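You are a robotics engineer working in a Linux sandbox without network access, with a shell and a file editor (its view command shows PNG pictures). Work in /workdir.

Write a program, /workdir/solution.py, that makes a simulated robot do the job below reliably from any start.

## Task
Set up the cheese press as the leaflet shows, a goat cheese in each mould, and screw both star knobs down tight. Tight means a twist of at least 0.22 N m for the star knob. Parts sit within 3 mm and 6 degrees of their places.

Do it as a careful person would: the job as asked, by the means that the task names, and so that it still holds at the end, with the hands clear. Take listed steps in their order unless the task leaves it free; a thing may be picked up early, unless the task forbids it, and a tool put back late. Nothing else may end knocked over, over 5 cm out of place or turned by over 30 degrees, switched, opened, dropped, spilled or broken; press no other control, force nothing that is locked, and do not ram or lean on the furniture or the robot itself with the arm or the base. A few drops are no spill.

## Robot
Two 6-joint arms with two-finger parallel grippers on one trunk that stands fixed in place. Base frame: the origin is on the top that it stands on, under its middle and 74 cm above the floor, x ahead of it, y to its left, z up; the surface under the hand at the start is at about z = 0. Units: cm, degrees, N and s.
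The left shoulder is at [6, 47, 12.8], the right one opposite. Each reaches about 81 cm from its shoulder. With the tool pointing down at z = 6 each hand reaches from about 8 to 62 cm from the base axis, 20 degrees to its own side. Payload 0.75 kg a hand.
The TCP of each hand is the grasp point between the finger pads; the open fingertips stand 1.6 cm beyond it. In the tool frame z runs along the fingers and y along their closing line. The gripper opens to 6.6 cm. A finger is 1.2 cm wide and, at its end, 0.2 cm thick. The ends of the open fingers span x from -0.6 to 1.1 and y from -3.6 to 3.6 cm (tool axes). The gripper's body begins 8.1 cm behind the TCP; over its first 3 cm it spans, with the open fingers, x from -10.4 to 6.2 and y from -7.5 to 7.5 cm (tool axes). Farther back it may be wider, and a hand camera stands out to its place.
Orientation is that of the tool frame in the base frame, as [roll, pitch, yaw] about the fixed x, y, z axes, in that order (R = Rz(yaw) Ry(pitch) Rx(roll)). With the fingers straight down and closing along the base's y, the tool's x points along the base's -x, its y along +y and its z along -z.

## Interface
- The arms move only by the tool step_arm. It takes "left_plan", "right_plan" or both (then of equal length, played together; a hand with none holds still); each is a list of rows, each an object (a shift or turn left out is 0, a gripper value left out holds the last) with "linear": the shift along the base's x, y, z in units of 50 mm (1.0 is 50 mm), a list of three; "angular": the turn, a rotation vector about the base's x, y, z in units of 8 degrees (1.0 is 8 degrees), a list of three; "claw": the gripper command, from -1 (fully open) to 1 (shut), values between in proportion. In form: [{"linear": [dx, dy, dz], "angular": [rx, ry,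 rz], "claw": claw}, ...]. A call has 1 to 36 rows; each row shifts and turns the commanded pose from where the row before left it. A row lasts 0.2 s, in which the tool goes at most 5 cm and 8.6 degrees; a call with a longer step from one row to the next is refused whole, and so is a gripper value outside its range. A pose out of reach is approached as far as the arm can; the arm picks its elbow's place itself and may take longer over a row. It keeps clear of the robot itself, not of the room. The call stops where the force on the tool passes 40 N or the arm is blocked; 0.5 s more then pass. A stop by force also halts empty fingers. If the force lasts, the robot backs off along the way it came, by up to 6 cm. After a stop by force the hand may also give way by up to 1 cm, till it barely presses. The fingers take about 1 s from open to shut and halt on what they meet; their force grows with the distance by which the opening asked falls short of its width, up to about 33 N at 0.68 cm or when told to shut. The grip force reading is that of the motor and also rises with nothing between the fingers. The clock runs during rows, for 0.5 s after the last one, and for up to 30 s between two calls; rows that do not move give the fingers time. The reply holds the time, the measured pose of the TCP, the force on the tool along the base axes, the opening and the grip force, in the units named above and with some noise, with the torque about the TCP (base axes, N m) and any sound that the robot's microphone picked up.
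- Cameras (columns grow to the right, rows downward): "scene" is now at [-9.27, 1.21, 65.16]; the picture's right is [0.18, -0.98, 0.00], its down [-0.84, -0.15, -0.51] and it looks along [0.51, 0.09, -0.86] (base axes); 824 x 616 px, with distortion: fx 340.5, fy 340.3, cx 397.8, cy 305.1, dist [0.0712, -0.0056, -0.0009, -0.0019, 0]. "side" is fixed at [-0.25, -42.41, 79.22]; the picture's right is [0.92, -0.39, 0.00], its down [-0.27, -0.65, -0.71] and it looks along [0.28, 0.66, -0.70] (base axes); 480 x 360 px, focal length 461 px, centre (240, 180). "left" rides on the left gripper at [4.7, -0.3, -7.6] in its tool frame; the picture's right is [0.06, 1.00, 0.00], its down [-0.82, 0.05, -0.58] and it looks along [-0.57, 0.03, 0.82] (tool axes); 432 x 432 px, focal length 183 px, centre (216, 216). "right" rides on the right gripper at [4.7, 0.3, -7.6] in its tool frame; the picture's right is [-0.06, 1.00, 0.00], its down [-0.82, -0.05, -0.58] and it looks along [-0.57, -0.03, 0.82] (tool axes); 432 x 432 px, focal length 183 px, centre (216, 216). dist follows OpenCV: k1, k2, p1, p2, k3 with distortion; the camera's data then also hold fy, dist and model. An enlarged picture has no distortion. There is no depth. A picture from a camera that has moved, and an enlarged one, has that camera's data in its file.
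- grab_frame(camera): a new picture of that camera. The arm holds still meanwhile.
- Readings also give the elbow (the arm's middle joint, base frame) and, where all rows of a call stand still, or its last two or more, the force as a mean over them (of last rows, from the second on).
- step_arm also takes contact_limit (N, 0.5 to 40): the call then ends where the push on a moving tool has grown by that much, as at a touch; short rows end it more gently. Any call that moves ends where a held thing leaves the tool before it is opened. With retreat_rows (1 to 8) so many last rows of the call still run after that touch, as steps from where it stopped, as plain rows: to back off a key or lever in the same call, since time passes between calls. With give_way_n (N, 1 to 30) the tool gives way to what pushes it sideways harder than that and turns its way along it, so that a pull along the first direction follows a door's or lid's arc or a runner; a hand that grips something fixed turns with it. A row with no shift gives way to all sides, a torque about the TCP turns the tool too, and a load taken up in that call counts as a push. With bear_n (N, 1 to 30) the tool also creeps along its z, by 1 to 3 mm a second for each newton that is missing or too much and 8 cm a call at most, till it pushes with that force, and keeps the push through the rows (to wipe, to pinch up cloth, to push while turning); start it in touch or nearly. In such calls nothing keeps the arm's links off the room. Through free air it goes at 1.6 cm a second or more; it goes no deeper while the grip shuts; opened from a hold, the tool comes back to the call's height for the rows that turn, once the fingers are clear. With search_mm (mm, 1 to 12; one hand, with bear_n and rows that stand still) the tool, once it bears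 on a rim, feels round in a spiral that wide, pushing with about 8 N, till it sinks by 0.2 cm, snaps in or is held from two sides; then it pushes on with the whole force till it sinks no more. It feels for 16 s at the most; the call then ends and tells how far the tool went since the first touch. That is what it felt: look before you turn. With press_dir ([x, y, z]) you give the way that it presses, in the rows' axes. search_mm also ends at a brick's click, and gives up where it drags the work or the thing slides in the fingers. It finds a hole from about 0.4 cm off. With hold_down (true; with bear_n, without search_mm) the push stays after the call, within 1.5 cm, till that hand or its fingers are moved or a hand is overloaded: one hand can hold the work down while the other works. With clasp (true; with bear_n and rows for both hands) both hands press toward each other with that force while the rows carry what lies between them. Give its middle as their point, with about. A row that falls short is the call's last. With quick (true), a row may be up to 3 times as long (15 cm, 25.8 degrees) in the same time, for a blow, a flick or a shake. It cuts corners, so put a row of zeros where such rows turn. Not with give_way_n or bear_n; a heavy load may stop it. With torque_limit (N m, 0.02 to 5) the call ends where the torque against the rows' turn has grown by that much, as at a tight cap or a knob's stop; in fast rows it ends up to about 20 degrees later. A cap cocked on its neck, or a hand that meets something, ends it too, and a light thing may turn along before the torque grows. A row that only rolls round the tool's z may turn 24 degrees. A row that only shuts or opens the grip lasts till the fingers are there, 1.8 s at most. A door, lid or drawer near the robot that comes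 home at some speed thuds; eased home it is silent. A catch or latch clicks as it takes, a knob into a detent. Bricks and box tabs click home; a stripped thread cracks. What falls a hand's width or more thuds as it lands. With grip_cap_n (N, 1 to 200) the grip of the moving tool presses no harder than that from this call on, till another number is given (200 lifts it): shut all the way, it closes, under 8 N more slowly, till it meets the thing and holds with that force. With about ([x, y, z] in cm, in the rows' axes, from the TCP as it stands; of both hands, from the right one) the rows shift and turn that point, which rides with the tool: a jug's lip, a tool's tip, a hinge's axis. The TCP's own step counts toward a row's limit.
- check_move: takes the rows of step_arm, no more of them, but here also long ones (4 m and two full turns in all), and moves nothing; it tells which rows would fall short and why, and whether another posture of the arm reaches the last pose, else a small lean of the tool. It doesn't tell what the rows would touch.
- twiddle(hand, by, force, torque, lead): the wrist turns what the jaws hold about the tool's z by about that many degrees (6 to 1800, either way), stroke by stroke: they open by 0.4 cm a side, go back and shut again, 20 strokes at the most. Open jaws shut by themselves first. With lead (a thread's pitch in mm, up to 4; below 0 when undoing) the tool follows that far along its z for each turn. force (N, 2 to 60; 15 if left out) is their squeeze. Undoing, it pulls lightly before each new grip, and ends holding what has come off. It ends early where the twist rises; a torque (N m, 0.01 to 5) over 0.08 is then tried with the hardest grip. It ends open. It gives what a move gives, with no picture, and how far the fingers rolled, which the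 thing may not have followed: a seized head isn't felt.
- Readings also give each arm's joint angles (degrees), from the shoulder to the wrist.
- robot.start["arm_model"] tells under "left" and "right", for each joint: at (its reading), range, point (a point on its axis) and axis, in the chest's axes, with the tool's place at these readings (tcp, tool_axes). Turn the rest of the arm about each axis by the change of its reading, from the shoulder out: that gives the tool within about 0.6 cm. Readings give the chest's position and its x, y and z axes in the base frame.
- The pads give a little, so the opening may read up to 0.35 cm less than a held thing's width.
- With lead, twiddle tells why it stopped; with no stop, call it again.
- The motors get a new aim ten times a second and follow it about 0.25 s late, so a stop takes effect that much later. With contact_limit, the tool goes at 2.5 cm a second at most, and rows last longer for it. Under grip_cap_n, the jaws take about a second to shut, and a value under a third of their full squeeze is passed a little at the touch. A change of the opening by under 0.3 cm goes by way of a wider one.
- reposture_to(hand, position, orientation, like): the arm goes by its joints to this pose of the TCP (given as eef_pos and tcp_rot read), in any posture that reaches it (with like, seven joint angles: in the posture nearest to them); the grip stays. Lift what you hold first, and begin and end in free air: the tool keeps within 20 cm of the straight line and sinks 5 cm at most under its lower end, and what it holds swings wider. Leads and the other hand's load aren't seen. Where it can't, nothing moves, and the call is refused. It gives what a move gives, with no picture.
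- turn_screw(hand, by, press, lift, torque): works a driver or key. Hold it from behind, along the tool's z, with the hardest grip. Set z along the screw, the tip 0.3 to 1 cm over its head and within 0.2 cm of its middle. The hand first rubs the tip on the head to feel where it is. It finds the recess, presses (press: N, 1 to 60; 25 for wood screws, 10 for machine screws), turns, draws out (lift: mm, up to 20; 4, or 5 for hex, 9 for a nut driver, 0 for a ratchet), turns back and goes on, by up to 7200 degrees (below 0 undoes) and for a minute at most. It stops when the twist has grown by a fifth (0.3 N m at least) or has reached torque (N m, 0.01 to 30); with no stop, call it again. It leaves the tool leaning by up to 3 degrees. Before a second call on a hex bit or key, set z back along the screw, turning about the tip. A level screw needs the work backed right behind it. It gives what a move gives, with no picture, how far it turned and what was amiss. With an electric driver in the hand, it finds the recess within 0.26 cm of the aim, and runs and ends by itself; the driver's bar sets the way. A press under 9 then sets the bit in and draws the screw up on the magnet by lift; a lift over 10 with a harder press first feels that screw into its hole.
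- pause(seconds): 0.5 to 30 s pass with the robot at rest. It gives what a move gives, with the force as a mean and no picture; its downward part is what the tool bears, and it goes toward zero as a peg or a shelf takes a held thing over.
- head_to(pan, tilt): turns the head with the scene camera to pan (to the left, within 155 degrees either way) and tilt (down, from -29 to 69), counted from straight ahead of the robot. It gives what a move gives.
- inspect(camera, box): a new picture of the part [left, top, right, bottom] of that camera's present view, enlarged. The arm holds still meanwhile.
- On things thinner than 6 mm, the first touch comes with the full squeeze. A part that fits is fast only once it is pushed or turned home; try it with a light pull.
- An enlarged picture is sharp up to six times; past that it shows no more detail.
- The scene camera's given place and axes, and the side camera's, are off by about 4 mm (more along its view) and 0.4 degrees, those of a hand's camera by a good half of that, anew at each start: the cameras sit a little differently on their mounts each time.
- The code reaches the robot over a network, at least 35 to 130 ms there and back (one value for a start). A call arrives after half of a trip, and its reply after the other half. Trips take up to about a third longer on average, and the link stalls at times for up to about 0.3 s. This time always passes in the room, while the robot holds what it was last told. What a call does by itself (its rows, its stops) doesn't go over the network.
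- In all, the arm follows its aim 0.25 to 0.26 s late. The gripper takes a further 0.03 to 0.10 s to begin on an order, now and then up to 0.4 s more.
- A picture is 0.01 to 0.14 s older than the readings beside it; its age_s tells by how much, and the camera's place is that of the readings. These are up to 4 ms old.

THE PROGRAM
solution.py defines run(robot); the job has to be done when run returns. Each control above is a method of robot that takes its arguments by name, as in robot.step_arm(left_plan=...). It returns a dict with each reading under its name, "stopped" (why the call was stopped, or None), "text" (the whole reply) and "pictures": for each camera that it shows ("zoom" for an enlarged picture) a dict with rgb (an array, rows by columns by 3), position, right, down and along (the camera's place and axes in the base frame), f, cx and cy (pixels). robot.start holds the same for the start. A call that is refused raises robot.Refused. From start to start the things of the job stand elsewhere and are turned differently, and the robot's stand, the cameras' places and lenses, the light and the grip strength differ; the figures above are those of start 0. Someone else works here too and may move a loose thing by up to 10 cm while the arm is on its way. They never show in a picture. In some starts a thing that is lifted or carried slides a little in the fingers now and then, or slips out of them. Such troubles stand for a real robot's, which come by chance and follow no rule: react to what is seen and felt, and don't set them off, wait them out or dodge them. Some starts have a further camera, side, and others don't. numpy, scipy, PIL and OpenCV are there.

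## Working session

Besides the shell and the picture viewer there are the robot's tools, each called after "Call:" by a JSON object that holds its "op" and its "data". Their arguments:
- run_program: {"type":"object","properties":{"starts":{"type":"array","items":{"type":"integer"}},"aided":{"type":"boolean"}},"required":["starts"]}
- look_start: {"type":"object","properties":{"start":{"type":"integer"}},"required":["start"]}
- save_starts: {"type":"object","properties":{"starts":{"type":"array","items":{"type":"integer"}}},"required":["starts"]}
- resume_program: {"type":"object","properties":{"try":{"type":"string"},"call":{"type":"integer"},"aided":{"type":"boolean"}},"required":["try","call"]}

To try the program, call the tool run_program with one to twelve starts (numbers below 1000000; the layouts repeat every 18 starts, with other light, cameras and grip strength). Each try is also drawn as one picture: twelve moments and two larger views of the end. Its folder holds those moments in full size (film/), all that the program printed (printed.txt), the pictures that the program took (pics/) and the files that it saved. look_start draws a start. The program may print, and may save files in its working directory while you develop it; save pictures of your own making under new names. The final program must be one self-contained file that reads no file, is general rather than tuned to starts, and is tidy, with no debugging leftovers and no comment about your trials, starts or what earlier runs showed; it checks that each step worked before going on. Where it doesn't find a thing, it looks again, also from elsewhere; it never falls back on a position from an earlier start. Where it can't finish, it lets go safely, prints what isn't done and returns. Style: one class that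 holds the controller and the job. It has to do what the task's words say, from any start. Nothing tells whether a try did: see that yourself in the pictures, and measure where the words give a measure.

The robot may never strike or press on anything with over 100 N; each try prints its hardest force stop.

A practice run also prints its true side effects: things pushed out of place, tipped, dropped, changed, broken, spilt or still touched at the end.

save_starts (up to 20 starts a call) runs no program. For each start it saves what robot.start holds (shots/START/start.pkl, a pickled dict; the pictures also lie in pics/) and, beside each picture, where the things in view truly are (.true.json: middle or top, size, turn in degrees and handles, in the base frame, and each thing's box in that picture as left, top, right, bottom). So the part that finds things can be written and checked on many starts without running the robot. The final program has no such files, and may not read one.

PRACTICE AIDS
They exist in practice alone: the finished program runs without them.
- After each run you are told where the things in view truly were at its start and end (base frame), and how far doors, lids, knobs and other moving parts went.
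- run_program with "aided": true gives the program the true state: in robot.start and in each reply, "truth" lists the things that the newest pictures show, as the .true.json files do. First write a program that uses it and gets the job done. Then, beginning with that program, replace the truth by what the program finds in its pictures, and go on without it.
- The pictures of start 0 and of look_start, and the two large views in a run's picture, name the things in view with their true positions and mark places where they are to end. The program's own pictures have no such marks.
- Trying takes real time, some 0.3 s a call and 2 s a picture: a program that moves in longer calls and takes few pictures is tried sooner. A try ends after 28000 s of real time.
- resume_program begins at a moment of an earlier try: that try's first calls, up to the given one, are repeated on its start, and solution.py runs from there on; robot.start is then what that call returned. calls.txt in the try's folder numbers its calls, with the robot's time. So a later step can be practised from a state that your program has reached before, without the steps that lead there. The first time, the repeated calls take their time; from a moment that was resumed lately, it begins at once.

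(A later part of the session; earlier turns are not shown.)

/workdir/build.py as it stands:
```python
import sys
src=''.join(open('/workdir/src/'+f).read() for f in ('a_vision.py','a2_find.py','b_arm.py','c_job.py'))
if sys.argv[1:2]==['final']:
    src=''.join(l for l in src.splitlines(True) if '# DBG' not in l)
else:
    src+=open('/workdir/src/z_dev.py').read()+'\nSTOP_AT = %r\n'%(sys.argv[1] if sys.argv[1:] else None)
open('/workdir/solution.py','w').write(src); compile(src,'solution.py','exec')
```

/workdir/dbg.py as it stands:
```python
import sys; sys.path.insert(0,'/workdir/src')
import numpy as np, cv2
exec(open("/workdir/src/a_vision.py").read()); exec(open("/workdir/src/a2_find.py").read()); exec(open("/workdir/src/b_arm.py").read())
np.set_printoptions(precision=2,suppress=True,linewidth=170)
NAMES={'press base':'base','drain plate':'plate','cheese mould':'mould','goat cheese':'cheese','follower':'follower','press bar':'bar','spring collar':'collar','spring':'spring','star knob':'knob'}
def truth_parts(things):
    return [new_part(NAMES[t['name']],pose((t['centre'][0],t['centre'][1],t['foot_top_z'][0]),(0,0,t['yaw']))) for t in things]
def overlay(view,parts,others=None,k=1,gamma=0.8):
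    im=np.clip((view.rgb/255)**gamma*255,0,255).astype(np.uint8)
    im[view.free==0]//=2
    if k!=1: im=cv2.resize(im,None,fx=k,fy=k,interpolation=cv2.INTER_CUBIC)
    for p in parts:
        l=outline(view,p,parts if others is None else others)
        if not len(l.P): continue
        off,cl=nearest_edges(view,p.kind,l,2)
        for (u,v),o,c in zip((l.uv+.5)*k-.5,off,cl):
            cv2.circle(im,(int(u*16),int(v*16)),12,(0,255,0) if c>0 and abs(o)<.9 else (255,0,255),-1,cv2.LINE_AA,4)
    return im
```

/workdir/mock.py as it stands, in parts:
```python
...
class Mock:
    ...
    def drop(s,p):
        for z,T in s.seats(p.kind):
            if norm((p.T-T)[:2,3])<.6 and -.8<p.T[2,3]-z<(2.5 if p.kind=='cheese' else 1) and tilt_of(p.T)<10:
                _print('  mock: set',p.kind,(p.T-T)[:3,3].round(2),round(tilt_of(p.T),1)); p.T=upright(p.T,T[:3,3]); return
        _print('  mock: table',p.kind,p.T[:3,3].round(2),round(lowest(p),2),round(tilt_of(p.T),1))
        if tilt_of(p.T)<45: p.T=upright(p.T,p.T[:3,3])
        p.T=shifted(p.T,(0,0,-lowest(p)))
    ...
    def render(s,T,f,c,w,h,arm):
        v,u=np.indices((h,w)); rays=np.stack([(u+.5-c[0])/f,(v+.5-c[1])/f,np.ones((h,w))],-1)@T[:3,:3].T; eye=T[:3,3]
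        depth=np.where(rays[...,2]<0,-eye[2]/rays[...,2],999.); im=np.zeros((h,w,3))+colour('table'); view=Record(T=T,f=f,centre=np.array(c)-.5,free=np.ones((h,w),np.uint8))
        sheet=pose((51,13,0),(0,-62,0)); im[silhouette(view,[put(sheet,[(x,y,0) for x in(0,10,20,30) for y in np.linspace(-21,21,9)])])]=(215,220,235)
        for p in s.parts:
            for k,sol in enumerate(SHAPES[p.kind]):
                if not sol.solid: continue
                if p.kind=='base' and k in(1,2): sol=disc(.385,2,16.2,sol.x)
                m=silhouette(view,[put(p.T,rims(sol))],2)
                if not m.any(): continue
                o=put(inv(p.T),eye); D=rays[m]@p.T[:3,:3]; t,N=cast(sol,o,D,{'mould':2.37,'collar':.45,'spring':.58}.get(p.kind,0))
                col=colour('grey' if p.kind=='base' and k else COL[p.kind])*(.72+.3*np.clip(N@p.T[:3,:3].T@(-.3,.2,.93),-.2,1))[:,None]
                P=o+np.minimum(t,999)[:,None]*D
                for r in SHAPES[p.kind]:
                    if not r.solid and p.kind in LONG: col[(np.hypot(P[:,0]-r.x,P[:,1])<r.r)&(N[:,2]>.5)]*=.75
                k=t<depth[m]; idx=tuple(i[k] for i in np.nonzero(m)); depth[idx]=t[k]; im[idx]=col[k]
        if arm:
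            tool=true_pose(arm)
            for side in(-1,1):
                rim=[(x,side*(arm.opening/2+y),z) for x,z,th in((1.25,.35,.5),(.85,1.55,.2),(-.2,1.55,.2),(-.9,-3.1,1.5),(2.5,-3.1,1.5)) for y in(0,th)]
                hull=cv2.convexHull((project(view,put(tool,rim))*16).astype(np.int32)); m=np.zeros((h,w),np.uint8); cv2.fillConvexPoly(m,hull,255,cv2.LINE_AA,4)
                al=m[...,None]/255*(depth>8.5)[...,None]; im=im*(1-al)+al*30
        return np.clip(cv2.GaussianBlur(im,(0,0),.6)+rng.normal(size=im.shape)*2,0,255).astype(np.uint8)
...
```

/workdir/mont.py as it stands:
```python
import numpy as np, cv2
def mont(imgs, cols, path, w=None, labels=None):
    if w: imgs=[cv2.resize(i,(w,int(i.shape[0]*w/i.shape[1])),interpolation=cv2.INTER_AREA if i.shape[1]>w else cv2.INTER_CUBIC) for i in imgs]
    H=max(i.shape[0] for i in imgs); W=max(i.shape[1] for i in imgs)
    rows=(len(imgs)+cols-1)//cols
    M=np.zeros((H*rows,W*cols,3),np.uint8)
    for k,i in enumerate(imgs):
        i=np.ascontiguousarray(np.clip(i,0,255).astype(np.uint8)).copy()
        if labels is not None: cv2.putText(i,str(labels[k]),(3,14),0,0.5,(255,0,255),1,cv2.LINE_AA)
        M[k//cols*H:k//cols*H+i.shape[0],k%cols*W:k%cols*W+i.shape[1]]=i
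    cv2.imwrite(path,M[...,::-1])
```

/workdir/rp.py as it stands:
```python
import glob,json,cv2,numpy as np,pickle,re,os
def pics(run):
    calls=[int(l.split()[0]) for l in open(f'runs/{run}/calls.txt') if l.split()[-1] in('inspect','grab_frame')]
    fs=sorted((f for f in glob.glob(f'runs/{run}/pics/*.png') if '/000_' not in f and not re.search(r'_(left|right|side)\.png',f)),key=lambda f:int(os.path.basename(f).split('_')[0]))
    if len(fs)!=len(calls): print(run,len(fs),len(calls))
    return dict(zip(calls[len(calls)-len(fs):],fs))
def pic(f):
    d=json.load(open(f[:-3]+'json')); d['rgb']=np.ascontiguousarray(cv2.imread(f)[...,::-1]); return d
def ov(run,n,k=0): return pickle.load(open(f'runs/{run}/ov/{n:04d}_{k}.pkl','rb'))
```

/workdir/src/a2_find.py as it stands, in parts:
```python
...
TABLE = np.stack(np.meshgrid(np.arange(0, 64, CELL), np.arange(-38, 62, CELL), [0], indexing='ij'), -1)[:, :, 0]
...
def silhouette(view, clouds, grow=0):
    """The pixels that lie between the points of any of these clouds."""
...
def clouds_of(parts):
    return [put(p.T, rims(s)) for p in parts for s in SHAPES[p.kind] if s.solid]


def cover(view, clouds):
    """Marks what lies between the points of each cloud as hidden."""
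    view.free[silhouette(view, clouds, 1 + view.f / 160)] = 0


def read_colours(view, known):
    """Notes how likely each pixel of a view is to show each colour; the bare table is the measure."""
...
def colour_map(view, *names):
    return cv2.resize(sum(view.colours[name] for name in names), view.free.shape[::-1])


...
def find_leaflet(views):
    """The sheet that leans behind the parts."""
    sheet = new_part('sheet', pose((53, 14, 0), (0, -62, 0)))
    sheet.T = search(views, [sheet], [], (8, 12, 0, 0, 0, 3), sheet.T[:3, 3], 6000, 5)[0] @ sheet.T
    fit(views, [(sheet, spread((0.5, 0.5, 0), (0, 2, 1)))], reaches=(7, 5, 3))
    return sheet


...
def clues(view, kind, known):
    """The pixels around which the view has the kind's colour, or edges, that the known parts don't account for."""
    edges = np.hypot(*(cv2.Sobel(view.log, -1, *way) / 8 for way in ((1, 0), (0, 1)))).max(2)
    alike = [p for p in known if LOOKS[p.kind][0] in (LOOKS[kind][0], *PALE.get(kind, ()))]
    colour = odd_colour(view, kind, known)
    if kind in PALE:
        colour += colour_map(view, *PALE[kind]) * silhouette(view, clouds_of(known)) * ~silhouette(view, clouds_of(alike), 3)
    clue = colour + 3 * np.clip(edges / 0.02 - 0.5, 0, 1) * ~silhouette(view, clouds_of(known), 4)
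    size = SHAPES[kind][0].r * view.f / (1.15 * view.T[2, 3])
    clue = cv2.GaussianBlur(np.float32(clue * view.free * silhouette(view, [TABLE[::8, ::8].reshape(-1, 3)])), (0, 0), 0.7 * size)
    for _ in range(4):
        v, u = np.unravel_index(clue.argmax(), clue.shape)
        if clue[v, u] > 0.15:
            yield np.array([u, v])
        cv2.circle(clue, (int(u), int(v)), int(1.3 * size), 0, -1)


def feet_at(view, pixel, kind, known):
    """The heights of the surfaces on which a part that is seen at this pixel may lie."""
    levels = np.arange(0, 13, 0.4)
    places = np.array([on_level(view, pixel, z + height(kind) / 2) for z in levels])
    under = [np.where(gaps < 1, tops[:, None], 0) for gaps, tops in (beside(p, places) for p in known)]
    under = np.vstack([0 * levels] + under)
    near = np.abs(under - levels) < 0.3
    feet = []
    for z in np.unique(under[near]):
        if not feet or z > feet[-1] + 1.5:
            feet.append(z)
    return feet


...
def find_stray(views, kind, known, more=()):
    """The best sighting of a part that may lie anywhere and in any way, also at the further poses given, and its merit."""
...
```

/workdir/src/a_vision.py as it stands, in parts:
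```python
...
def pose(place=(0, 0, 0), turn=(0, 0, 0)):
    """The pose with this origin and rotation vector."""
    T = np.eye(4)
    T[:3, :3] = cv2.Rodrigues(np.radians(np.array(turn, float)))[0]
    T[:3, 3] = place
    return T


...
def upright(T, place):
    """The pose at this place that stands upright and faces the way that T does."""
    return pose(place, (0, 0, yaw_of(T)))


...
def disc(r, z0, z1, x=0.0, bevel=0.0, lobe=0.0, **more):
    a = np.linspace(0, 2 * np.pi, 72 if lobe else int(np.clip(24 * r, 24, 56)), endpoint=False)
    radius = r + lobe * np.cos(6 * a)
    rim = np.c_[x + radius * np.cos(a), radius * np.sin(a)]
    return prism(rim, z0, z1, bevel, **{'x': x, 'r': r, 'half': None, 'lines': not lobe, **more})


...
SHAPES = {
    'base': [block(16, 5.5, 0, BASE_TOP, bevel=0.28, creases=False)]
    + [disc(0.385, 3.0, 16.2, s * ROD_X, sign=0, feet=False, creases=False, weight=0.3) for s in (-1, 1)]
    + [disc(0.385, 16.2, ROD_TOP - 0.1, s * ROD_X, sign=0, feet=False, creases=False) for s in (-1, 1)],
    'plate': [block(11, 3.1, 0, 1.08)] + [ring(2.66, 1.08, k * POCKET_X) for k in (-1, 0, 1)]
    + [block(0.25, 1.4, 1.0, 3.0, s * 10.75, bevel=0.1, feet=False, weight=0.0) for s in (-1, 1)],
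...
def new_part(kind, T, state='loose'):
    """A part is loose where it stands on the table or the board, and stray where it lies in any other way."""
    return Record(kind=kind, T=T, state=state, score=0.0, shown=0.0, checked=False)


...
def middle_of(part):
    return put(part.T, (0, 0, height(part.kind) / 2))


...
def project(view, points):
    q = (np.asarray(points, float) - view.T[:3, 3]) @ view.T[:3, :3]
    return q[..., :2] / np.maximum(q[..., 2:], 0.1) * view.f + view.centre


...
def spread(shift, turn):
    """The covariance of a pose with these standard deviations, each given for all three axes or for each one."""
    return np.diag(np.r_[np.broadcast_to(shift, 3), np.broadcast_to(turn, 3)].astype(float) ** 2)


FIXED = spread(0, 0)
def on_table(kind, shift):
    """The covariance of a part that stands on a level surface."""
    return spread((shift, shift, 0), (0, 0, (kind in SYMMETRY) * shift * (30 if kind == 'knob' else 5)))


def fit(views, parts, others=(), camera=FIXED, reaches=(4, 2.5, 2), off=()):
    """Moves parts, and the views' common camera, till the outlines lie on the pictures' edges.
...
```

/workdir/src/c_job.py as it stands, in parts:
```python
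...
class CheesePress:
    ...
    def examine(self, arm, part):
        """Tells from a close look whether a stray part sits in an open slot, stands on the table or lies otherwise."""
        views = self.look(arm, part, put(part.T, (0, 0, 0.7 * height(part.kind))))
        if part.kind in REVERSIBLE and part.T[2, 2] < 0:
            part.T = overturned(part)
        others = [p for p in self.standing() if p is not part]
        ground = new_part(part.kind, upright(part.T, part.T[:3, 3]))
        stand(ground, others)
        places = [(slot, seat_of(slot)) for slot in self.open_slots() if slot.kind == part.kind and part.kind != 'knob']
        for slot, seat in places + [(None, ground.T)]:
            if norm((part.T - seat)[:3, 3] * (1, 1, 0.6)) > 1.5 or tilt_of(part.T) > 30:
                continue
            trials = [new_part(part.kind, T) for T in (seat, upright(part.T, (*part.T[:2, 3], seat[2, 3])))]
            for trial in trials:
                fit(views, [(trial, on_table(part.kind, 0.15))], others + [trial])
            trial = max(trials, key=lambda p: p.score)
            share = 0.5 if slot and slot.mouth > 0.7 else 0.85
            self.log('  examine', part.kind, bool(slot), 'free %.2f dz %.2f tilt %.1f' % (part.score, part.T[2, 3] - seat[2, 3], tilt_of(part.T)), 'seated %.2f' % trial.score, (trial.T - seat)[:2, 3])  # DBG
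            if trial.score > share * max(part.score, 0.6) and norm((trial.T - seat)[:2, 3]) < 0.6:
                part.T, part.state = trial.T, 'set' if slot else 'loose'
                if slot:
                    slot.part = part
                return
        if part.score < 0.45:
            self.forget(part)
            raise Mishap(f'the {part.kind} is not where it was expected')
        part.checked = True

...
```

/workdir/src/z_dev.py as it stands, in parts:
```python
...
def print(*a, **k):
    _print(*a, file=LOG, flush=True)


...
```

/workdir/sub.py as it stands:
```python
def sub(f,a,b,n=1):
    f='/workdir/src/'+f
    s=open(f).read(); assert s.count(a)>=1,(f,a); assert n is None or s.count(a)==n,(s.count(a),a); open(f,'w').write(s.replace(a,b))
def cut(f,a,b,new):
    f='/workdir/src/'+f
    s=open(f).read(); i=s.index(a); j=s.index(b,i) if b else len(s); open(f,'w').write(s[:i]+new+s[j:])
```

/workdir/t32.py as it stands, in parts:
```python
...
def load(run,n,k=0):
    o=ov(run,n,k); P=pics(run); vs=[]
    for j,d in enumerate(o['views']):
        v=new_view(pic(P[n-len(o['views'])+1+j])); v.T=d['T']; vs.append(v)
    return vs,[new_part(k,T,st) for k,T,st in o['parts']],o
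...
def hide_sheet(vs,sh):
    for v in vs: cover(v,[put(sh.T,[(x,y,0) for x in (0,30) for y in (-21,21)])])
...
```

View /workdir/pics/b.png

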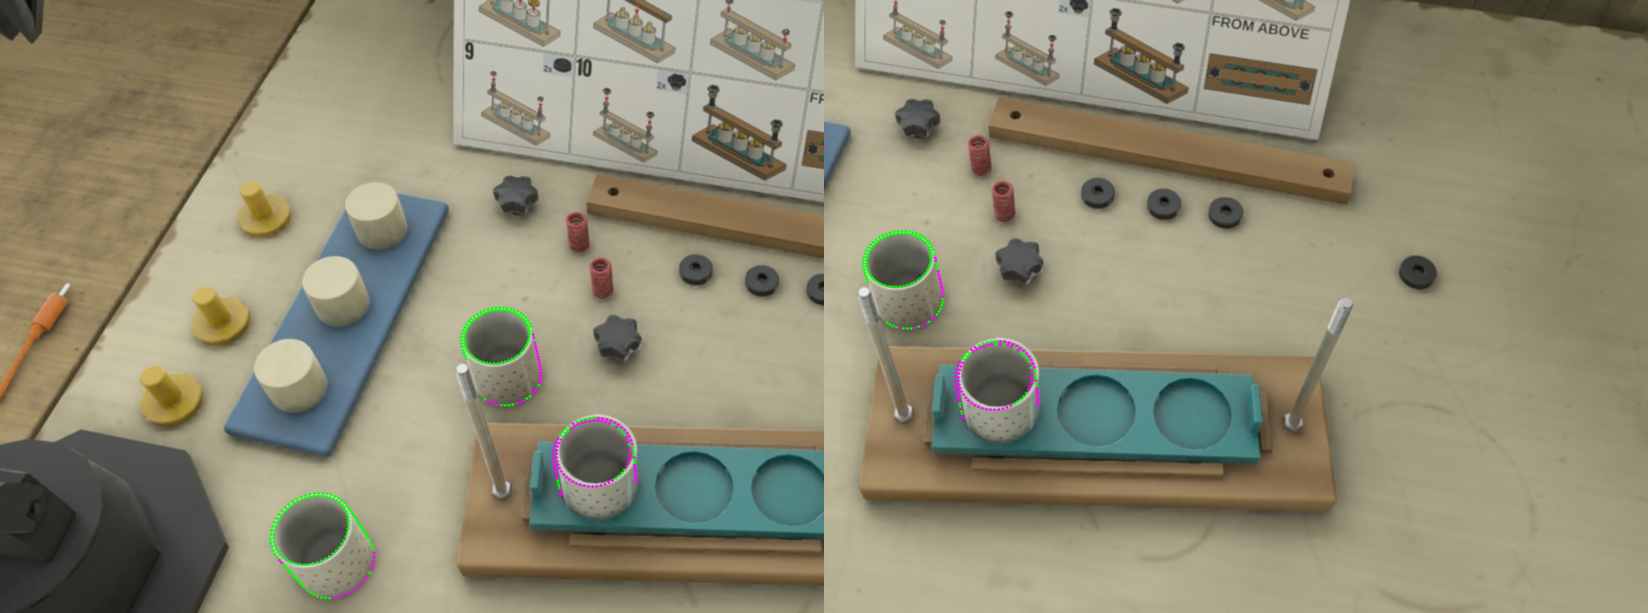

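```bash
cd /workdir; cat > t38.py <<'E'
from t32 import *
vs,ps,o=load('015_start0',178)
m=[p for p in ps if p.kind=='mould' and p.state=='set'][0]; ps=[p for p in ps if p is not m]
fx=[new_part('turret',pose((6,y,0))) for y in (47,-47)]+[new_part('trunk',pose())]
hide_sheet(vs,find_leaflet(vs))
for v in vs:
    cover(v,clouds_of(fx)); read_colours(v,ps)
    print(project(v,middle_of(m)),[(c,feet_at(v,c,'mould',ps)) for c in clues(v,'mould',ps)])
for more in ((),[m.T]):
    part,merit=find_stray(vs,'mould',ps,more); print(part.T[:3,3],part.T[:3,2],merit,part.score)
mont([np.uint8(np.dstack([colour_map(v,n)*255 for n in('grey','cream','table')])) for v in vs],2,'pics/b.png',w=824)
E
python3 t38.py
```

```text
[595.76 471.79] [(array([ 83, 330]), [np.float64(0.0)]), (array([111, 296]), [np.float64(0.0)]), (array([215, 141]), [np.float64(0.0)]), (array([823, 612]), [np.float64(0.0)])]
[173.84 395.13] [(array([367, 528]), [np.float64(0.0)]), (array([ 86, 515]), [np.float64(0.0)]), (array([130, 516]), [np.float64(0.0)]), (array([411, 525]), [np.float64(0.0)])]
[16.18 -4.12  4.65] [-0.81  0.4  -0.43] 0.5991349987257579 0.4382036946437977
[18.61 12.49  2.96] [-0.01 -0.03  1.  ] 0.9837837793134354 0.972972972972973
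```

```bash
cd /workdir; python3 - <<'E'
from sub import *
cut('a2_find.py',"    clue = colour + 3 * np.clip(edges","def feet_at",'''    edges = 3 * np.clip(edges / 0.02 - 0.5, 0, 1) * ~silhouette(view, clouds_of(known), 4)
    size = SHAPES[kind][0].r * view.f / (1.15 * view.T[2, 3])
    shown, pixels = view.free * silhouette(view, [TABLE[::8, ::8].reshape(-1, 3)]), []
    for clue in (colour, colour + edges):
        clue = cv2.GaussianBlur(np.float32(clue * shown), (0, 0), 0.7 * size)
        for _ in range(3):
            for u, v in pixels:
                cv2.circle(clue, (int(u), int(v)), int(1.3 * size), 0, -1)
            if clue.max() > 0.15:
                pixels.append(np.array(np.unravel_index(clue.argmax(), clue.shape)[::-1]))
    return pixels


''')
sub('c_job.py','''            trials = [new_part(part.kind, T) for T in (seat, upright(part.T, (*part.T[:2, 3], seat[2, 3])))]
            for trial in trials:
                fit(views, [(trial, on_table(part.kind, 0.15))], others + [trial])
''','''            trials = [new_part(part.kind, T) for T in (seat, upright(part.T, (*part.T[:2, 3], seat[2, 3])))]
            for trial in trials:
                fit([Record(**vars(view)) for view in views], [(trial, on_table(part.kind, 0.15))] + marks,
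                    others + [trial], spread(0.2, 0.3), (5, 4, 3, 2))
''')
sub('c_job.py','''        ground = new_part(part.kind, upright(part.T, part.T[:3, 3]))
''','''        marks = [(p, FIXED) for p in others if p.shown and p.score > 0.5]
        ground = new_part(part.kind, upright(part.T, part.T[:3, 3]))
''')
E
python3 t38.py; python3 build.py; (OMP_NUM_THREADS=1 timeout 500 python3 mock.py 5 | tail -70; grep -E 'MISHAP|examine|plan|Error|File|BLOCK' mock/5/log.txt | cut -c1-200 | tail -70)
```

```text
[595.76 471.79] [(array([596, 468]), [np.float64(0.0), np.float64(2.35)]), (array([597, 512]), [np.float64(0.0), np.float64(2.35)]), (array([624, 434]), [np.float64(0.0), np.float64(2.35)]), (array([ 83, 330]), [np.float64(0.0)]), (array([111, 296]), [np.float64(0.0)]), (array([215, 141]), [np.float64(0.0)])]
[173.84 395.13] [(array([174, 390]), [np.float64(0.0), np.float64(2.35)]), (array([175, 434]), [np.float64(0.0), np.float64(2.35)]), (array([202, 356]), [np.float64(0.0), np.float64(2.35)]), (array([367, 528]), [np.float64(0.0)]), (array([ 86, 515]), [np.float64(0.0)]), (array([130, 516]), [np.float64(0.0)])]
[18.86 12.59  2.63] [-0.03 -0.04  1.  ] 0.9889908213832934 0.981651376146789
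[18.86 12.59  2.63] [-0.03 -0.04  1.  ] 0.9889908213832934 0.981651376146789
{'base': 0, 'plate': 0, 'bar': 0, 'board': 0, 'mould': 0, 'cheese': 0, 'follower': 0, 'spring': 0, 'knob': 0, 'collar': 0}
  mock: pick 1 plate [ 0.29 -0.01  1.48]
  mock: set plate [-0.1   0.04  0.07] 0.3
  mock: pick 2 mould [0.27 0.01 0.96]
  mock: set mould [0.05 0.01 0.01] 0.1
  mock: pick 3 mould [0.25 0.02 0.84]
  mock: set mould [-0.01 -0.    0.05] 0.4
  mock: pick 4 mould [ 0.23 -0.01  0.84]
  mock: set mould [0.03 0.01 0.1 ] 0.2
  mock: pick 5 cheese [0.17 0.01 1.45]
  mock: table cheese [20.53 -4.83  6.01] 6.0 0.2
done 335.6999999999942 146.59011840820312
  11    9 plan plate loose right cost 0.6 [34.49 -0.92] yaw 93 [ 0.17  0.   -0.98] 
  48   41   examine plate True free 1.00 dz -0.25 tilt 0.4 seated 1.00 [ 0.12 -0.11]
  49   42 plan mould loose left cost 0.9 [28.99 27.32] yaw -45 [ 0.17  0.   -0.98] 
  86   83   examine mould True free 0.78 dz 0.03 tilt 0.2 seated 0.77 [-0.03 -0.  ]
  87   84 plan mould loose left cost 0.0 [36.43 22.95] yaw -45 [ 0.  0. -1.] 
 119  113   examine mould True free 0.84 dz 0.02 tilt 0.4 seated 0.83 [-0.02 -0.01]
 120  114 plan mould loose left cost 0.0 [17.65 25.7 ] yaw -45 [ 0.  0. -1.] 
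 152  145   examine mould True free 0.82 dz -0.01 tilt 0.3 seated 0.83 [-0.03  0.  ]
 153  146 plan cheese loose left cost 1.2 [36.96 36.33] yaw -15 [ 0.17  0.   -0.98] 
 189  179   examine cheese True free 0.40 dz 0.00 tilt 0.0 seated 0.10 [-0.12 -0.08]
 189  179 MISHAP the cheese is not where it was expected
 202  202   examine cheese False free 1.00 dz 0.43 tilt 0.3 seated 0.80 [0.07 0.18]
 203  203 MISHAP no cheese can be brought to its place
 216  223   examine cheese False free 1.00 dz 0.44 tilt 0.3 seated 0.81 [0.08 0.18]
 217  224 MISHAP no cheese can be brought to its place
 230  244   examine cheese False free 1.00 dz 0.45 tilt 0.5 seated 0.81 [0.07 0.18]
 231  245 MISHAP no cheese can be brought to its place
 244  264   examine cheese False free 1.00 dz 0.43 tilt 0.3 seated 0.78 [0.08 0.18]
 245  265 MISHAP no cheese can be brought to its place
 258  285   examine cheese False free 1.00 dz 0.44 tilt 0.7 seated 0.81 [0.08 0.16]
 259  286 MISHAP no cheese can be brought to its place
 272  306   examine cheese False free 1.00 dz 0.45 tilt 0.7 seated 0.81 [0.07 0.17]
 273  307 MISHAP no cheese can be brought to its place
 286  327   examine cheese False free 1.00 dz 0.44 tilt 0.8 seated 0.81 [0.07 0.16]
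```

```bash
cd /workdir; python3 - <<'E'
from sub import *
sub('c_job.py',"share = 0.5 if slot and slot.mouth > 0.7 else 0.85","share = 0.7 if not slot else 0.5 if slot.mouth > 0.7 else 0.85")
E
sed -i "s/(2.5 if p.kind=='cheese' else 1)/(3.5 if p.kind=='cheese' else 1)/" mock.py
python3 build.py; export OMP_NUM_THREADS=1 OPENBLAS_NUM_THREADS=1; (timeout 560 python3 mock.py 5 > m5.txt 2>&1 &  timeout 560 python3 mock.py 0 2 5 8 > m0.txt 2>&1; wait); tail -50 m5.txt;  grep -E 'MISHAP|examine|plan|Error|File|BLOCK|knob' mock/5/log.txt | cut -c1-200 | tail -80
```

```text
{'base': 0, 'plate': 0, 'bar': 0, 'board': 0, 'mould': 0, 'cheese': 0, 'follower': 0, 'spring': 0, 'knob': 0, 'collar': 0}
  mock: pick 1 plate [ 0.29 -0.01  1.48]
  mock: set plate [-0.1   0.04  0.07] 0.3
  mock: pick 2 mould [0.27 0.01 0.96]
  mock: set mould [0.05 0.01 0.01] 0.1
  mock: pick 3 mould [0.25 0.02 0.84]
  mock: set mould [-0.01 -0.    0.05] 0.4
  mock: pick 4 mould [ 0.23 -0.01  0.84]
  mock: set mould [0.03 0.01 0.1 ] 0.2
  mock: pick 5 cheese [0.17 0.01 1.45]
  mock: set cheese [ 0.1  -0.11  2.79] 0.2
  mock: pick 6 cheese [0.16 0.02 1.31]
  mock: set cheese [ 0.08 -0.05  2.83] 0.2
  mock: pick 7 cheese [0.16 0.01 1.34]
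  mock: set cheese [ 0.1  -0.04  2.82] 0.4
  mock: pick 8 follower [ 0.21 -0.02  1.22]
  mock: set follower [ 0.03 -0.03 -0.07] 2.0
  mock: pick 9 follower [0.19 0.   1.1 ]
  mock: set follower [ 0.05 -0.02 -0.04] 0.8
  mock: pick 10 follower [0.17 0.   1.12]
  mock: set follower [ 0.02 -0.03 -0.03] 1.1
  mock: pick 11 bar [0.28 0.07 1.48]
  mock: set bar [ 0.03 -0.23  0.06] 0.3
  mock: pick 12 collar [ 0.2  -0.01  1.48]
  mock: set collar [-0.03 -0.04  0.18] 0.2
  mock: pick 13 collar [0.23 0.03 1.49]
  mock: set collar [-0.04  0.17 -0.04] 0.5
  mock: pick 14 spring [ 0.24 -0.01  1.21]
  mock: table spring [32.39 -0.76 -0.01] -0.06 3.4
  mock: pick 15 spring [ 0.31 -0.02  1.02]
  mock: set spring [-0.01 -0.01  0.3 ] 5.3
  mock: pick 16 spring [0.23 0.01 1.07]
  mock: set spring [0.01 0.05 0.12] 2.0
  mock: pick 17 collar [ 0.25 -0.03  1.57]
  mock: set collar [-0.05 -0.03  0.19] 0.9
  mock: pick 18 collar [0.23 0.02 1.58]
  mock: set collar [-0.    0.01  0.07] 0.4
  mock: pick 19 knob [-0.12  0.02  1.29]
  mock: table knob [32.69 -0.45  0.25] 0.24 0.4
  mock: pick 20 knob [-0.11  0.01  1.06]
  mock: pick 21 knob [-0.13 -0.    1.14]
done 1032.0000000000668 136.20206809043884
  11    9 plan plate loose right cost 0.6 [34.49 -0.92] yaw 93 [ 0.17  0.   -0.98] 
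  48   41   examine plate True free 1.00 dz -0.25 tilt 0.4 seated 1.00 [ 0.12 -0.11]
  49   42 plan mould loose left cost 0.9 [28.99 27.32] yaw -45 [ 0.17  0.   -0.98] 
  86   83   examine mould True free 0.78 dz 0.03 tilt 0.2 seated 0.77 [-0.03 -0.  ]
  87   84 plan mould loose left cost 0.0 [36.43 22.95] yaw -45 [ 0.  0. -1.] 
 119  113   examine mould True free 0.84 dz 0.02 tilt 0.4 seated 0.83 [-0.02 -0.01]
 120  114 plan mould loose left cost 0.0 [17.65 25.7 ] yaw -45 [ 0.  0. -1.] 
 152  145   examine mould True free 0.82 dz -0.01 tilt 0.3 seated 0.83 [-0.03  0.  ]
 153  146 plan cheese loose left cost 1.2 [36.96 36.33] yaw -15 [ 0.17  0.   -0.98] 
 189  179   examine cheese True free 1.00 dz 0.37 tilt 0.4 seated 0.74 [ 0.04 -0.07]
 190  180 plan cheese loose left cost 0.0 [29.   36.31] yaw -30 [ 0.  0. -1.] 
 226  214   examine cheese True free 0.87 dz 0.38 tilt 0.3 seated 0.64 [ 0.07 -0.04]
 227  214 plan cheese loose left cost 0.0 [21.19 36.23] yaw -30 [ 0.  0. -1.] 
 263  248   examine cheese True free 0.90 dz 0.34 tilt 1.1 seated 0.72 [ 0.06 -0.05]
 264  248 plan follower loose left cost 1.1 [29.97 45.66] yaw 0 [ 0.17  0.   -0.98] 
 295  280   BLOCKED follower (0, 0, 0) z 0.2 left 0.47
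 299  283   examine follower True free 0.92 dz 0.27 tilt 0.9 seated 0.79 [ 0.01 -0.04]
 300  284 plan follower loose left cost 0.0 [22.58 46.13] yaw 0 [ 0.  0. -1.] 
 335  320   examine follower True free 0.88 dz 0.26 tilt 0.6 seated 0.71 [ 0.04 -0.04]
 336  321 plan follower loose left cost 0.0 [47.17 43.26] yaw 0 [ 0.  0. -1.] 
 371  354   examine follower True free 0.87 dz 0.25 tilt 0.5 seated 0.73 [ 0.04 -0.03]
 372  355 plan bar loose right cost 4.4 [47.01 -1.63] yaw 92 [ 0.28 -0.15 -0.95] 
 427  403   examine bar True free 0.54 dz -0.02 tilt 0.4 seated 0.59 [0.03 0.02]
 431  409 plan collar loose right cost 1.5 [ 35.4  -20.26] yaw 45 [ 0.  0. -1.] 
 475  443   examine collar True free 1.00 dz -0.01 tilt 1.3 seated 1.00 [0.02 0.04]
 476  444 plan collar loose left cost 1.7 [41.81  8.94] yaw -75 [ 0.  0. -1.] 
 522  485   examine collar True free 1.00 dz 0.11 tilt 1.4 seated 1.00 [ 0.03 -0.02]
 523  486 plan spring loose left cost 3.7 [44.3  18.51] yaw -30 [ 0.17  0.   -0.98] [33.  -0.5]
 552  511   examine spring False free 0.98 dz 0.03 tilt 2.5 seated 0.79 [ 0.02 -0.02]
 553  511 plan spring loose right cost 1.7 [33.   -0.52] yaw 60 [ 0.17  0.   -0.98] 
 598  553   examine spring True free 0.99 dz -0.01 tilt 2.3 seated 0.88 [ 0. -0.]
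 599  554 plan spring loose left cost 1.2 [40.35 13.13] yaw -30 [ 0.  0. -1.] 
 644  595   examine spring True free 0.91 dz -0.08 tilt 2.2 seated 0.90 [ 0.01 -0.01]
 645  595 plan collar loose right cost 1.1 [41.44 -3.13] yaw 45 [ 0.17  0.   -0.98] 
 679  631   examine collar True free 0.89 dz -0.07 tilt 0.5 seated 0.89 [ 0.02 -0.  ]
 680  632 plan collar loose left cost 1.0 [41.54  3.73] yaw -45 [ 0.17  0.   -0.98] 
 715  667   examine collar True free 0.77 dz 0.07 tilt 2.7 seated 0.73 [ 0.01 -0.04]
 716  668 ======== checkpoint knob
 716  668 plan knob loose left cost 2.9 [45.73 24.58] yaw -2 [ 0.17  0.   -0.98] [33.  -0.5]
 727  681   gripped knob 3.6999999999999997 0
 740  689   sunk knob (0, 0, 0) z 0.0 left -0.03
 744  693   examine knob False free 0.99 dz -0.19 tilt 0.5 seated 0.99 [0.06 0.01]
 745  693 ======== checkpoint knob
 745  693 plan knob loose right cost 0.9 [33.08 -0.46] yaw 60 [ 0.  0. -1.] 
 757  713   gripped knob 3.6999999999999997 0
 769  725   knob on the rod, left -0.04
 776  740   gripped knob 3.6999999999999997 0
 783  750 ======== checkpoint knob
 783  750 plan knob loose left cost 0.0 [35.23 14.03] yaw -20 [ 0.  0. -1.] 
 796  775   gripped knob 3.6999999999999997 0
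 808  786   knob on the rod, left -0.01
 815  801   gripped knob 3.6999999999999997 0
 838  834   gripped knob 3.6999999999999997 0
 840  838   gripped knob 3.6999999999999997 0
 841  841   knob left turns 2.59 0 0
 842  844   knob right turns 2.58 0 0
 855  862   gripped knob 3.6999999999999997 0
 857  865   gripped knob 3.6999999999999997 0
 858  869   knob left turns 3.42 0 0
 859  872   knob right turns 3.41 0 0
 872  890   gripped knob 3.6999999999999997 0
 874  893   gripped knob 3.6999999999999997 0
 875  896   knob left turns 4.25 0 0
 876  900   knob right turns 4.25 0 0
 889  918   gripped knob 3.6999999999999997 0
 891  921   gripped knob 3.6999999999999997 0
 892  924   knob left turns 5.09 0 0
 893  928   knob right turns 5.08 0 0
 906  945   gripped knob 3.6999999999999997 0
 908  948   gripped knob 3.6999999999999997 0
 909  954   knob left turns 5.92 0 0
 910  960   knob right turns 5.91 0 0
 923  978   gripped knob 3.6999999999999997 0
 925  981   gripped knob 3.6999999999999997 0
 926  983   knob left turns 6.21 1 0.35
 927  986   knob right turns 6.20 1 0.35
 940 1001   gripped knob 3.6999999999999997 0
 942 1005   gripped knob 3.6999999999999997 0
 943 1005   knob left turns 6.21 2 0.35
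 944 1006   knob right turns 6.21 2 0.35
```

```bash
cd /workdir; cat m0.txt;  grep -E 'MISHAP|examine|plan|Error|File|BLOCK|stray|gone' mock/0/log.txt | cut -c1-200 | head -90
```

```text
{'base': 0, 'plate': 0, 'bar': 0, 'board': 0, 'mould': 0, 'cheese': 0, 'follower': 0, 'spring': 0, 'knob': 0, 'collar': 0}
  mock: pick 1 plate [0.28 0.01 1.47]
  mock: set plate [-0.16 -0.09  0.28] 0.1
  mock: pick 2 mould [0.27 0.02 0.92]
  mock: table mould [29.52 15.53  4.32] 1.72 90.0
  mock: pick 3 mould [1.32 0.05 1.56]
  mock: table mould [34.08 -0.26  6.26] 0.1 158.2
done 441.79999999999455 101.65551733970642
  11   10 plan plate loose right cost 0.6 [33.99 -2.12] yaw 90 [ 0.17  0.   -0.98] 
  47   43   examine plate True free 1.00 dz -0.30 tilt 0.3 seated 1.00 [0.11 0.02]
  48   44 plan mould loose left cost 0.5 [28.93 26.25] yaw -45 [ 0.17  0.   -0.98] 
  70   72 MISHAP the mould has slipped out of the fingers
  76   83    stray mould 0.9 [27.33 16.59  2.5 ] [ 0.83 -0.56 -0.01]
  80   91    stray mould 0.9 [27.34 16.55  2.54] [ 0.82 -0.57 -0.01]
  85   95 plan mould stray left cost 10.6 [25.02 18.16] yaw -125 [ 0.85  0.   -0.53] [33.  1.]
 118  123   examine mould False free 0.82 dz 0.87 tilt 21.6 seated 0.13 [ 0.12 -0.15]
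 118  123 MISHAP the mould does not sit in its place
 124  134 plan mould stray right cost 0.3 [33.02  1.02] yaw 16 [ 0.  0. -1.] 
 139  150 MISHAP the fingers did not close on the mould
 146  161 plan mould stray right cost 0.4 [32.99  1.08] yaw 31 [ 0.  0. -1.] 
 162  179 MISHAP the fingers did not close on the mould
 169  190 plan mould stray right cost 0.4 [32.99  1.02] yaw 74 [ 0.  0. -1.] 
 185  207 MISHAP the fingers did not close on the mould
 192  218 plan mould stray right cost 0.4 [32.98  1.  ] yaw 45 [ 0.  0. -1.] 
 208  236 MISHAP the fingers did not close on the mould
 215  247 plan mould stray right cost 0.4 [32.96  1.  ] yaw 3 [ 0.  0. -1.] 
 231  265 MISHAP the fingers did not close on the mould
 238  275 plan mould stray right cost 0.3 [32.93  1.02] yaw 89 [ 0.  0. -1.] 
 254  293 MISHAP the fingers did not close on the mould
 261  304 plan mould stray right cost 0.4 [32.95  1.02] yaw 59 [ 0.  0. -1.] 
 277  322 MISHAP the fingers did not close on the mould
 284  333 plan mould stray right cost 0.4 [32.94  1.02] yaw 105 [ 0.  0. -1.] 
 299  349 MISHAP the fingers did not close on the mould
 306  360 plan mould stray right cost 0.4 [32.91  1.  ] yaw -12 [ 0.  0. -1.] 
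 321  377 MISHAP the fingers did not close on the mould
 328  388 plan mould stray right cost 0.5 [32.91  1.04] yaw 121 [ 0.  0. -1.] 
 342  404 MISHAP the fingers did not close on the mould
 349  415 plan mould stray right cost 0.5 [32.91  1.  ] yaw -28 [ 0.  0. -1.] 
 364  432 MISHAP the fingers did not close on the mould
```

```bash
cd /workdir; python3 - <<'E'
s=open('mock.py').read()
s=s.replace("for k,sol in enumerate(SHAPES[p.kind]):","for k,sol in enumerate(SHAPES[p.kind]+[disc(2.5,0,.4)]*(p.kind=='mould')):")
s=s.replace("{'mould':2.37,'collar':.45,'spring':.58}.get(p.kind,0))","{'mould':2.37,'collar':.45,'spring':.58}.get(p.kind,0)*(k==0))")
open('mock.py','w').write(s)
E
export OMP_NUM_THREADS=1 OPENBLAS_NUM_THREADS=1; (timeout 570 python3 -u mock.py 3 1 4 > m3.txt 2>&1 &  timeout 570 python3 -u mock.py 0 6 10 14 19 > m0.txt 2>&1; wait); for k in 3 0; do cat m$k.txt | cut -c1-100;  grep -E 'MISHAP|Error|File|stray|gone|Not done|END' mock/$k/log.txt | cut -c1-200 | head -40; done
```

```text
{'base': 0, 'plate': 0, 'bar': 0, 'board': 0, 'mould': 0, 'cheese': 0, 'follower': 0, 'spring': 0, '
  mock: pick 1 plate [ 0.26 -0.    1.47]
  mock: table plate [27.18  1.32  4.41] 4.4 0.1
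  mock: pick 2 plate [ 0.34 -0.01  1.59]
  mock: set plate [-0.1   0.02  0.38] 0.1
  mock: pick 3 mould [ 0.27 -0.    0.91]
  mock: set mould [-0.07 -0.   -0.01] 0.3
  mock: pick 4 mould [ 0.24 -0.01  0.84]
  mock: table mould [26.61 23.17  4.96] 2.36 90.0
  mock: pick 5 mould [-0.83 -0.01  0.13]
  mock: table mould [30.23 -0.77  0.93] -0.04 22.0
  mock: pick 6 mould [ 0.26 -0.01  0.83]
  mock: set mould [0.02 0.01 0.06] 0.5
  mock: pick 7 mould [ 0.27 -0.    0.79]
  mock: set mould [0.07 0.   0.06] 0.4
  mock: pick 8 cheese [0.19 0.01 1.42]
  mock: set cheese [ 0.04 -0.14  2.87] 0.2
  mock: pick 9 cheese [0.14 0.01 1.33]
  mock: set cheese [ 0.05 -0.09  2.8 ] 0.0
  mock: pick 10 cheese [ 0.18 -0.01  1.32]
  mock: set cheese [ 0.04 -0.11  2.88] 3.3
  mock: pick 11 follower [0.17 0.01 1.1 ]
  mock: set follower [ 0.02 -0.07  0.2 ] 0.7
  mock: pick 12 follower [ 0.15 -0.01  1.1 ]
  mock: set follower [ 0.05 -0.06 -0.05] 0.8
  mock: pick 13 follower [ 0.54 -0.02  1.32]
  mock: set follower [-0.12 -0.11  0.23] 0.4
  mock: pick 14 bar [ 0.29 -0.02  1.32]
  mock: set bar [-0.16  0.07  0.34] 0.2
  mock: pick 15 collar [0.25 0.01 1.52]
  mock: set collar [-0.02  0.    0.12] 0.6
  mock: pick 16 collar [ 0.2  -0.    1.49]
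  mock: set collar [ 0.01 -0.03  0.08] 0.4
  mock: pick 17 spring [ 0.25 -0.    1.1 ]
  mock: table spring [28.83 -0.85 -0.  ] -0.03 1.7
  mock: pick 18 spring [ 0.27 -0.    1.03]
  mock: set spring [0.   0.09 0.13] 2.5
  mock: pick 19 spring [ 0.24 -0.01  1.12]
  mock: set spring [ 0.06 -0.09  0.08] 2.0
  mock: pick 20 collar [0.26 0.03 1.61]
  mock: set collar [ 0.03 -0.02  0.25] 1.2
  mock: pick 21 collar [ 0.25 -0.    1.6 ]
  mock: set collar [ 0.08 -0.08  0.18] 1.3
  mock: pick 22 knob [-0.1   0.03  1.28]
  mock: table knob [30.39 -0.6  -0.09] -0.1 0.5
  mock: pick 23 knob [-0.12 -0.02  1.12]
  mock: pick 24 knob [-0.11  0.02  1.12]
done 1137.500000000074 182.0183219909668
  29   31 MISHAP the plate has slipped out of the fingers
 126  130 MISHAP the mould has slipped out of the fingers
 132  140    stray mould 1.0 [28.35 24.97  2.64] [0.77 0.64 0.01]
 136  147    stray mould 1.0 [28.38 24.98  2.57] [ 0.77  0.64 -0.  ]
 141  151 plan mould stray left cost 10.9 [26.22 23.2 ] yaw 130 [ 0.85  0.   -0.53] [30.  -0.5]
END 1046 1137.500000000074
{'base': 0, 'plate': 0, 'bar': 0, 'board': 0, 'mould': 0, 'cheese': 0, 'follower': 0, 'spring': 0, '
  mock: pick 1 plate [0.27 0.02 1.45]
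  mock: set plate [-0.19 -0.07  0.29] 0.1
  mock: pick 2 mould [0.27 0.03 0.92]
  mock: set mould [-0.    0.02  0.06] 0.3
  mock: pick 3 mould [0.26 0.02 0.82]
  mock: set mould [0.   0.01 0.07] 0.2
  mock: pick 4 mould [0.23 0.01 0.83]
  mock: set mould [0.01 0.01 0.18] 0.2
  mock: pick 5 cheese [0.18 0.03 1.43]
  mock: set cheese [ 0.03 -0.14  2.8 ] 0.3
  mock: pick 6 cheese [0.14 0.01 1.35]
  mock: table cheese [37.95 25.12  5.35] 3.2 90.0
  mock: pick 7 cheese [0.99 0.09 1.73]
  mock: table cheese [  4.58 -15.52   4.31] -0.03 154.7
done 575.6000000000004 125.73294949531555
 204  197 MISHAP the cheese has slipped out of the fingers
 210  206    stray cheese 0.72 [37.55 22.83  2.04] [-0.34 -0.94 -0.04]
 214  213    stray cheese 0.87 [37.42 22.7   2.39] [ 0.35  0.94 -0.01]
 219  217 plan cheese stray left cost 11.0 [36.76 20.93] yaw -20 [ 0.85  0.   -0.53] [  4.5 -14. ]
 251  250 MISHAP the cheese does not sit in its place
 257  263 plan cheese stray right cost 1.3 [  4.48 -13.98] yaw 90 [ 0.17  0.   -0.98] 
 260  271 MISHAP the cheese is not where it was
 269  290    stray cheese 1.0 [  4.51 -15.35   2.97] [ 0.02 -0.18  0.98]
 274  294 plan cheese stray right cost 1.3 [  4.53 -14.87] yaw 89 [ 0.17  0.   -0.98] 
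 295  312 MISHAP the right hand does not get to its place
 301  322 plan cheese stray right cost 1.5 [  4.5  -14.36] yaw 27 [ 0.17  0.   -0.98] 
 315  341 MISHAP the fingers did not close on the cheese
 322  354 plan cheese stray right cost 1.6 [  4.48 -14.32] yaw 167 [ 0.17  0.   -0.98] 
 336  371 MISHAP the fingers did not close on the cheese
 343  383 plan cheese stray right cost 1.8 [  4.77 -14.28] yaw 14 [ 0.17  0.   -0.98] 
 357  402 MISHAP the fingers did not close on the cheese
 364  415 plan cheese stray right cost 1.9 [  4.43 -14.28] yaw -180 [ 0.17  0.   -0.98] 
 378  433 MISHAP the fingers did not close on the cheese
 385  446 plan cheese stray right cost 2.1 [  4.77 -14.25] yaw 0 [ 0.17  0.   -0.98] 
 399  465 MISHAP the fingers did not close on the cheese
 406  478 plan cheese stray right cost 2.4 [  4.44 -14.24] yaw -166 [ 0.17  0.   -0.98] 
 420  497 MISHAP the fingers did not close on the cheese
 428  513 plan cheese stray right cost 2.6 [  4.78 -14.2 ] yaw -13 [ 0.17  0.   -0.98] 
 442  531 MISHAP the fingers did not close on the cheese
 449  544 plan cheese stray right cost 2.7 [  4.4  -14.19] yaw 168 [ 0.34  0.   -0.94] 
 463  563 MISHAP the fingers did not close on the cheese
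Not done: a cheese is not in its place.
Not done: a cheese is not in its place.
Not done: a follower is not in its place.
Not done: a follower is not in its place.
Not done: a follower is not in its place.
Not done: a bar is not in its place.
Not done: a collar is not in its place.
Not done: a collar is not in its place.
Not done: a spring is not in its place.
Not done: a spring is not in its place.
Not done: a collar is not in its place.
Not done: a collar is not in its place.
Not done: a knob is not in its place.
Not done: a knob is not in its place.
```

```bash
cd /workdir; rm -rf mock/*; python3 build.py; cp -r src src_018; df -h . | tail -1; du -sh runs
```

```text
/dev/vda        252G  3.1G   79G   4% /
1.5G	runs
```

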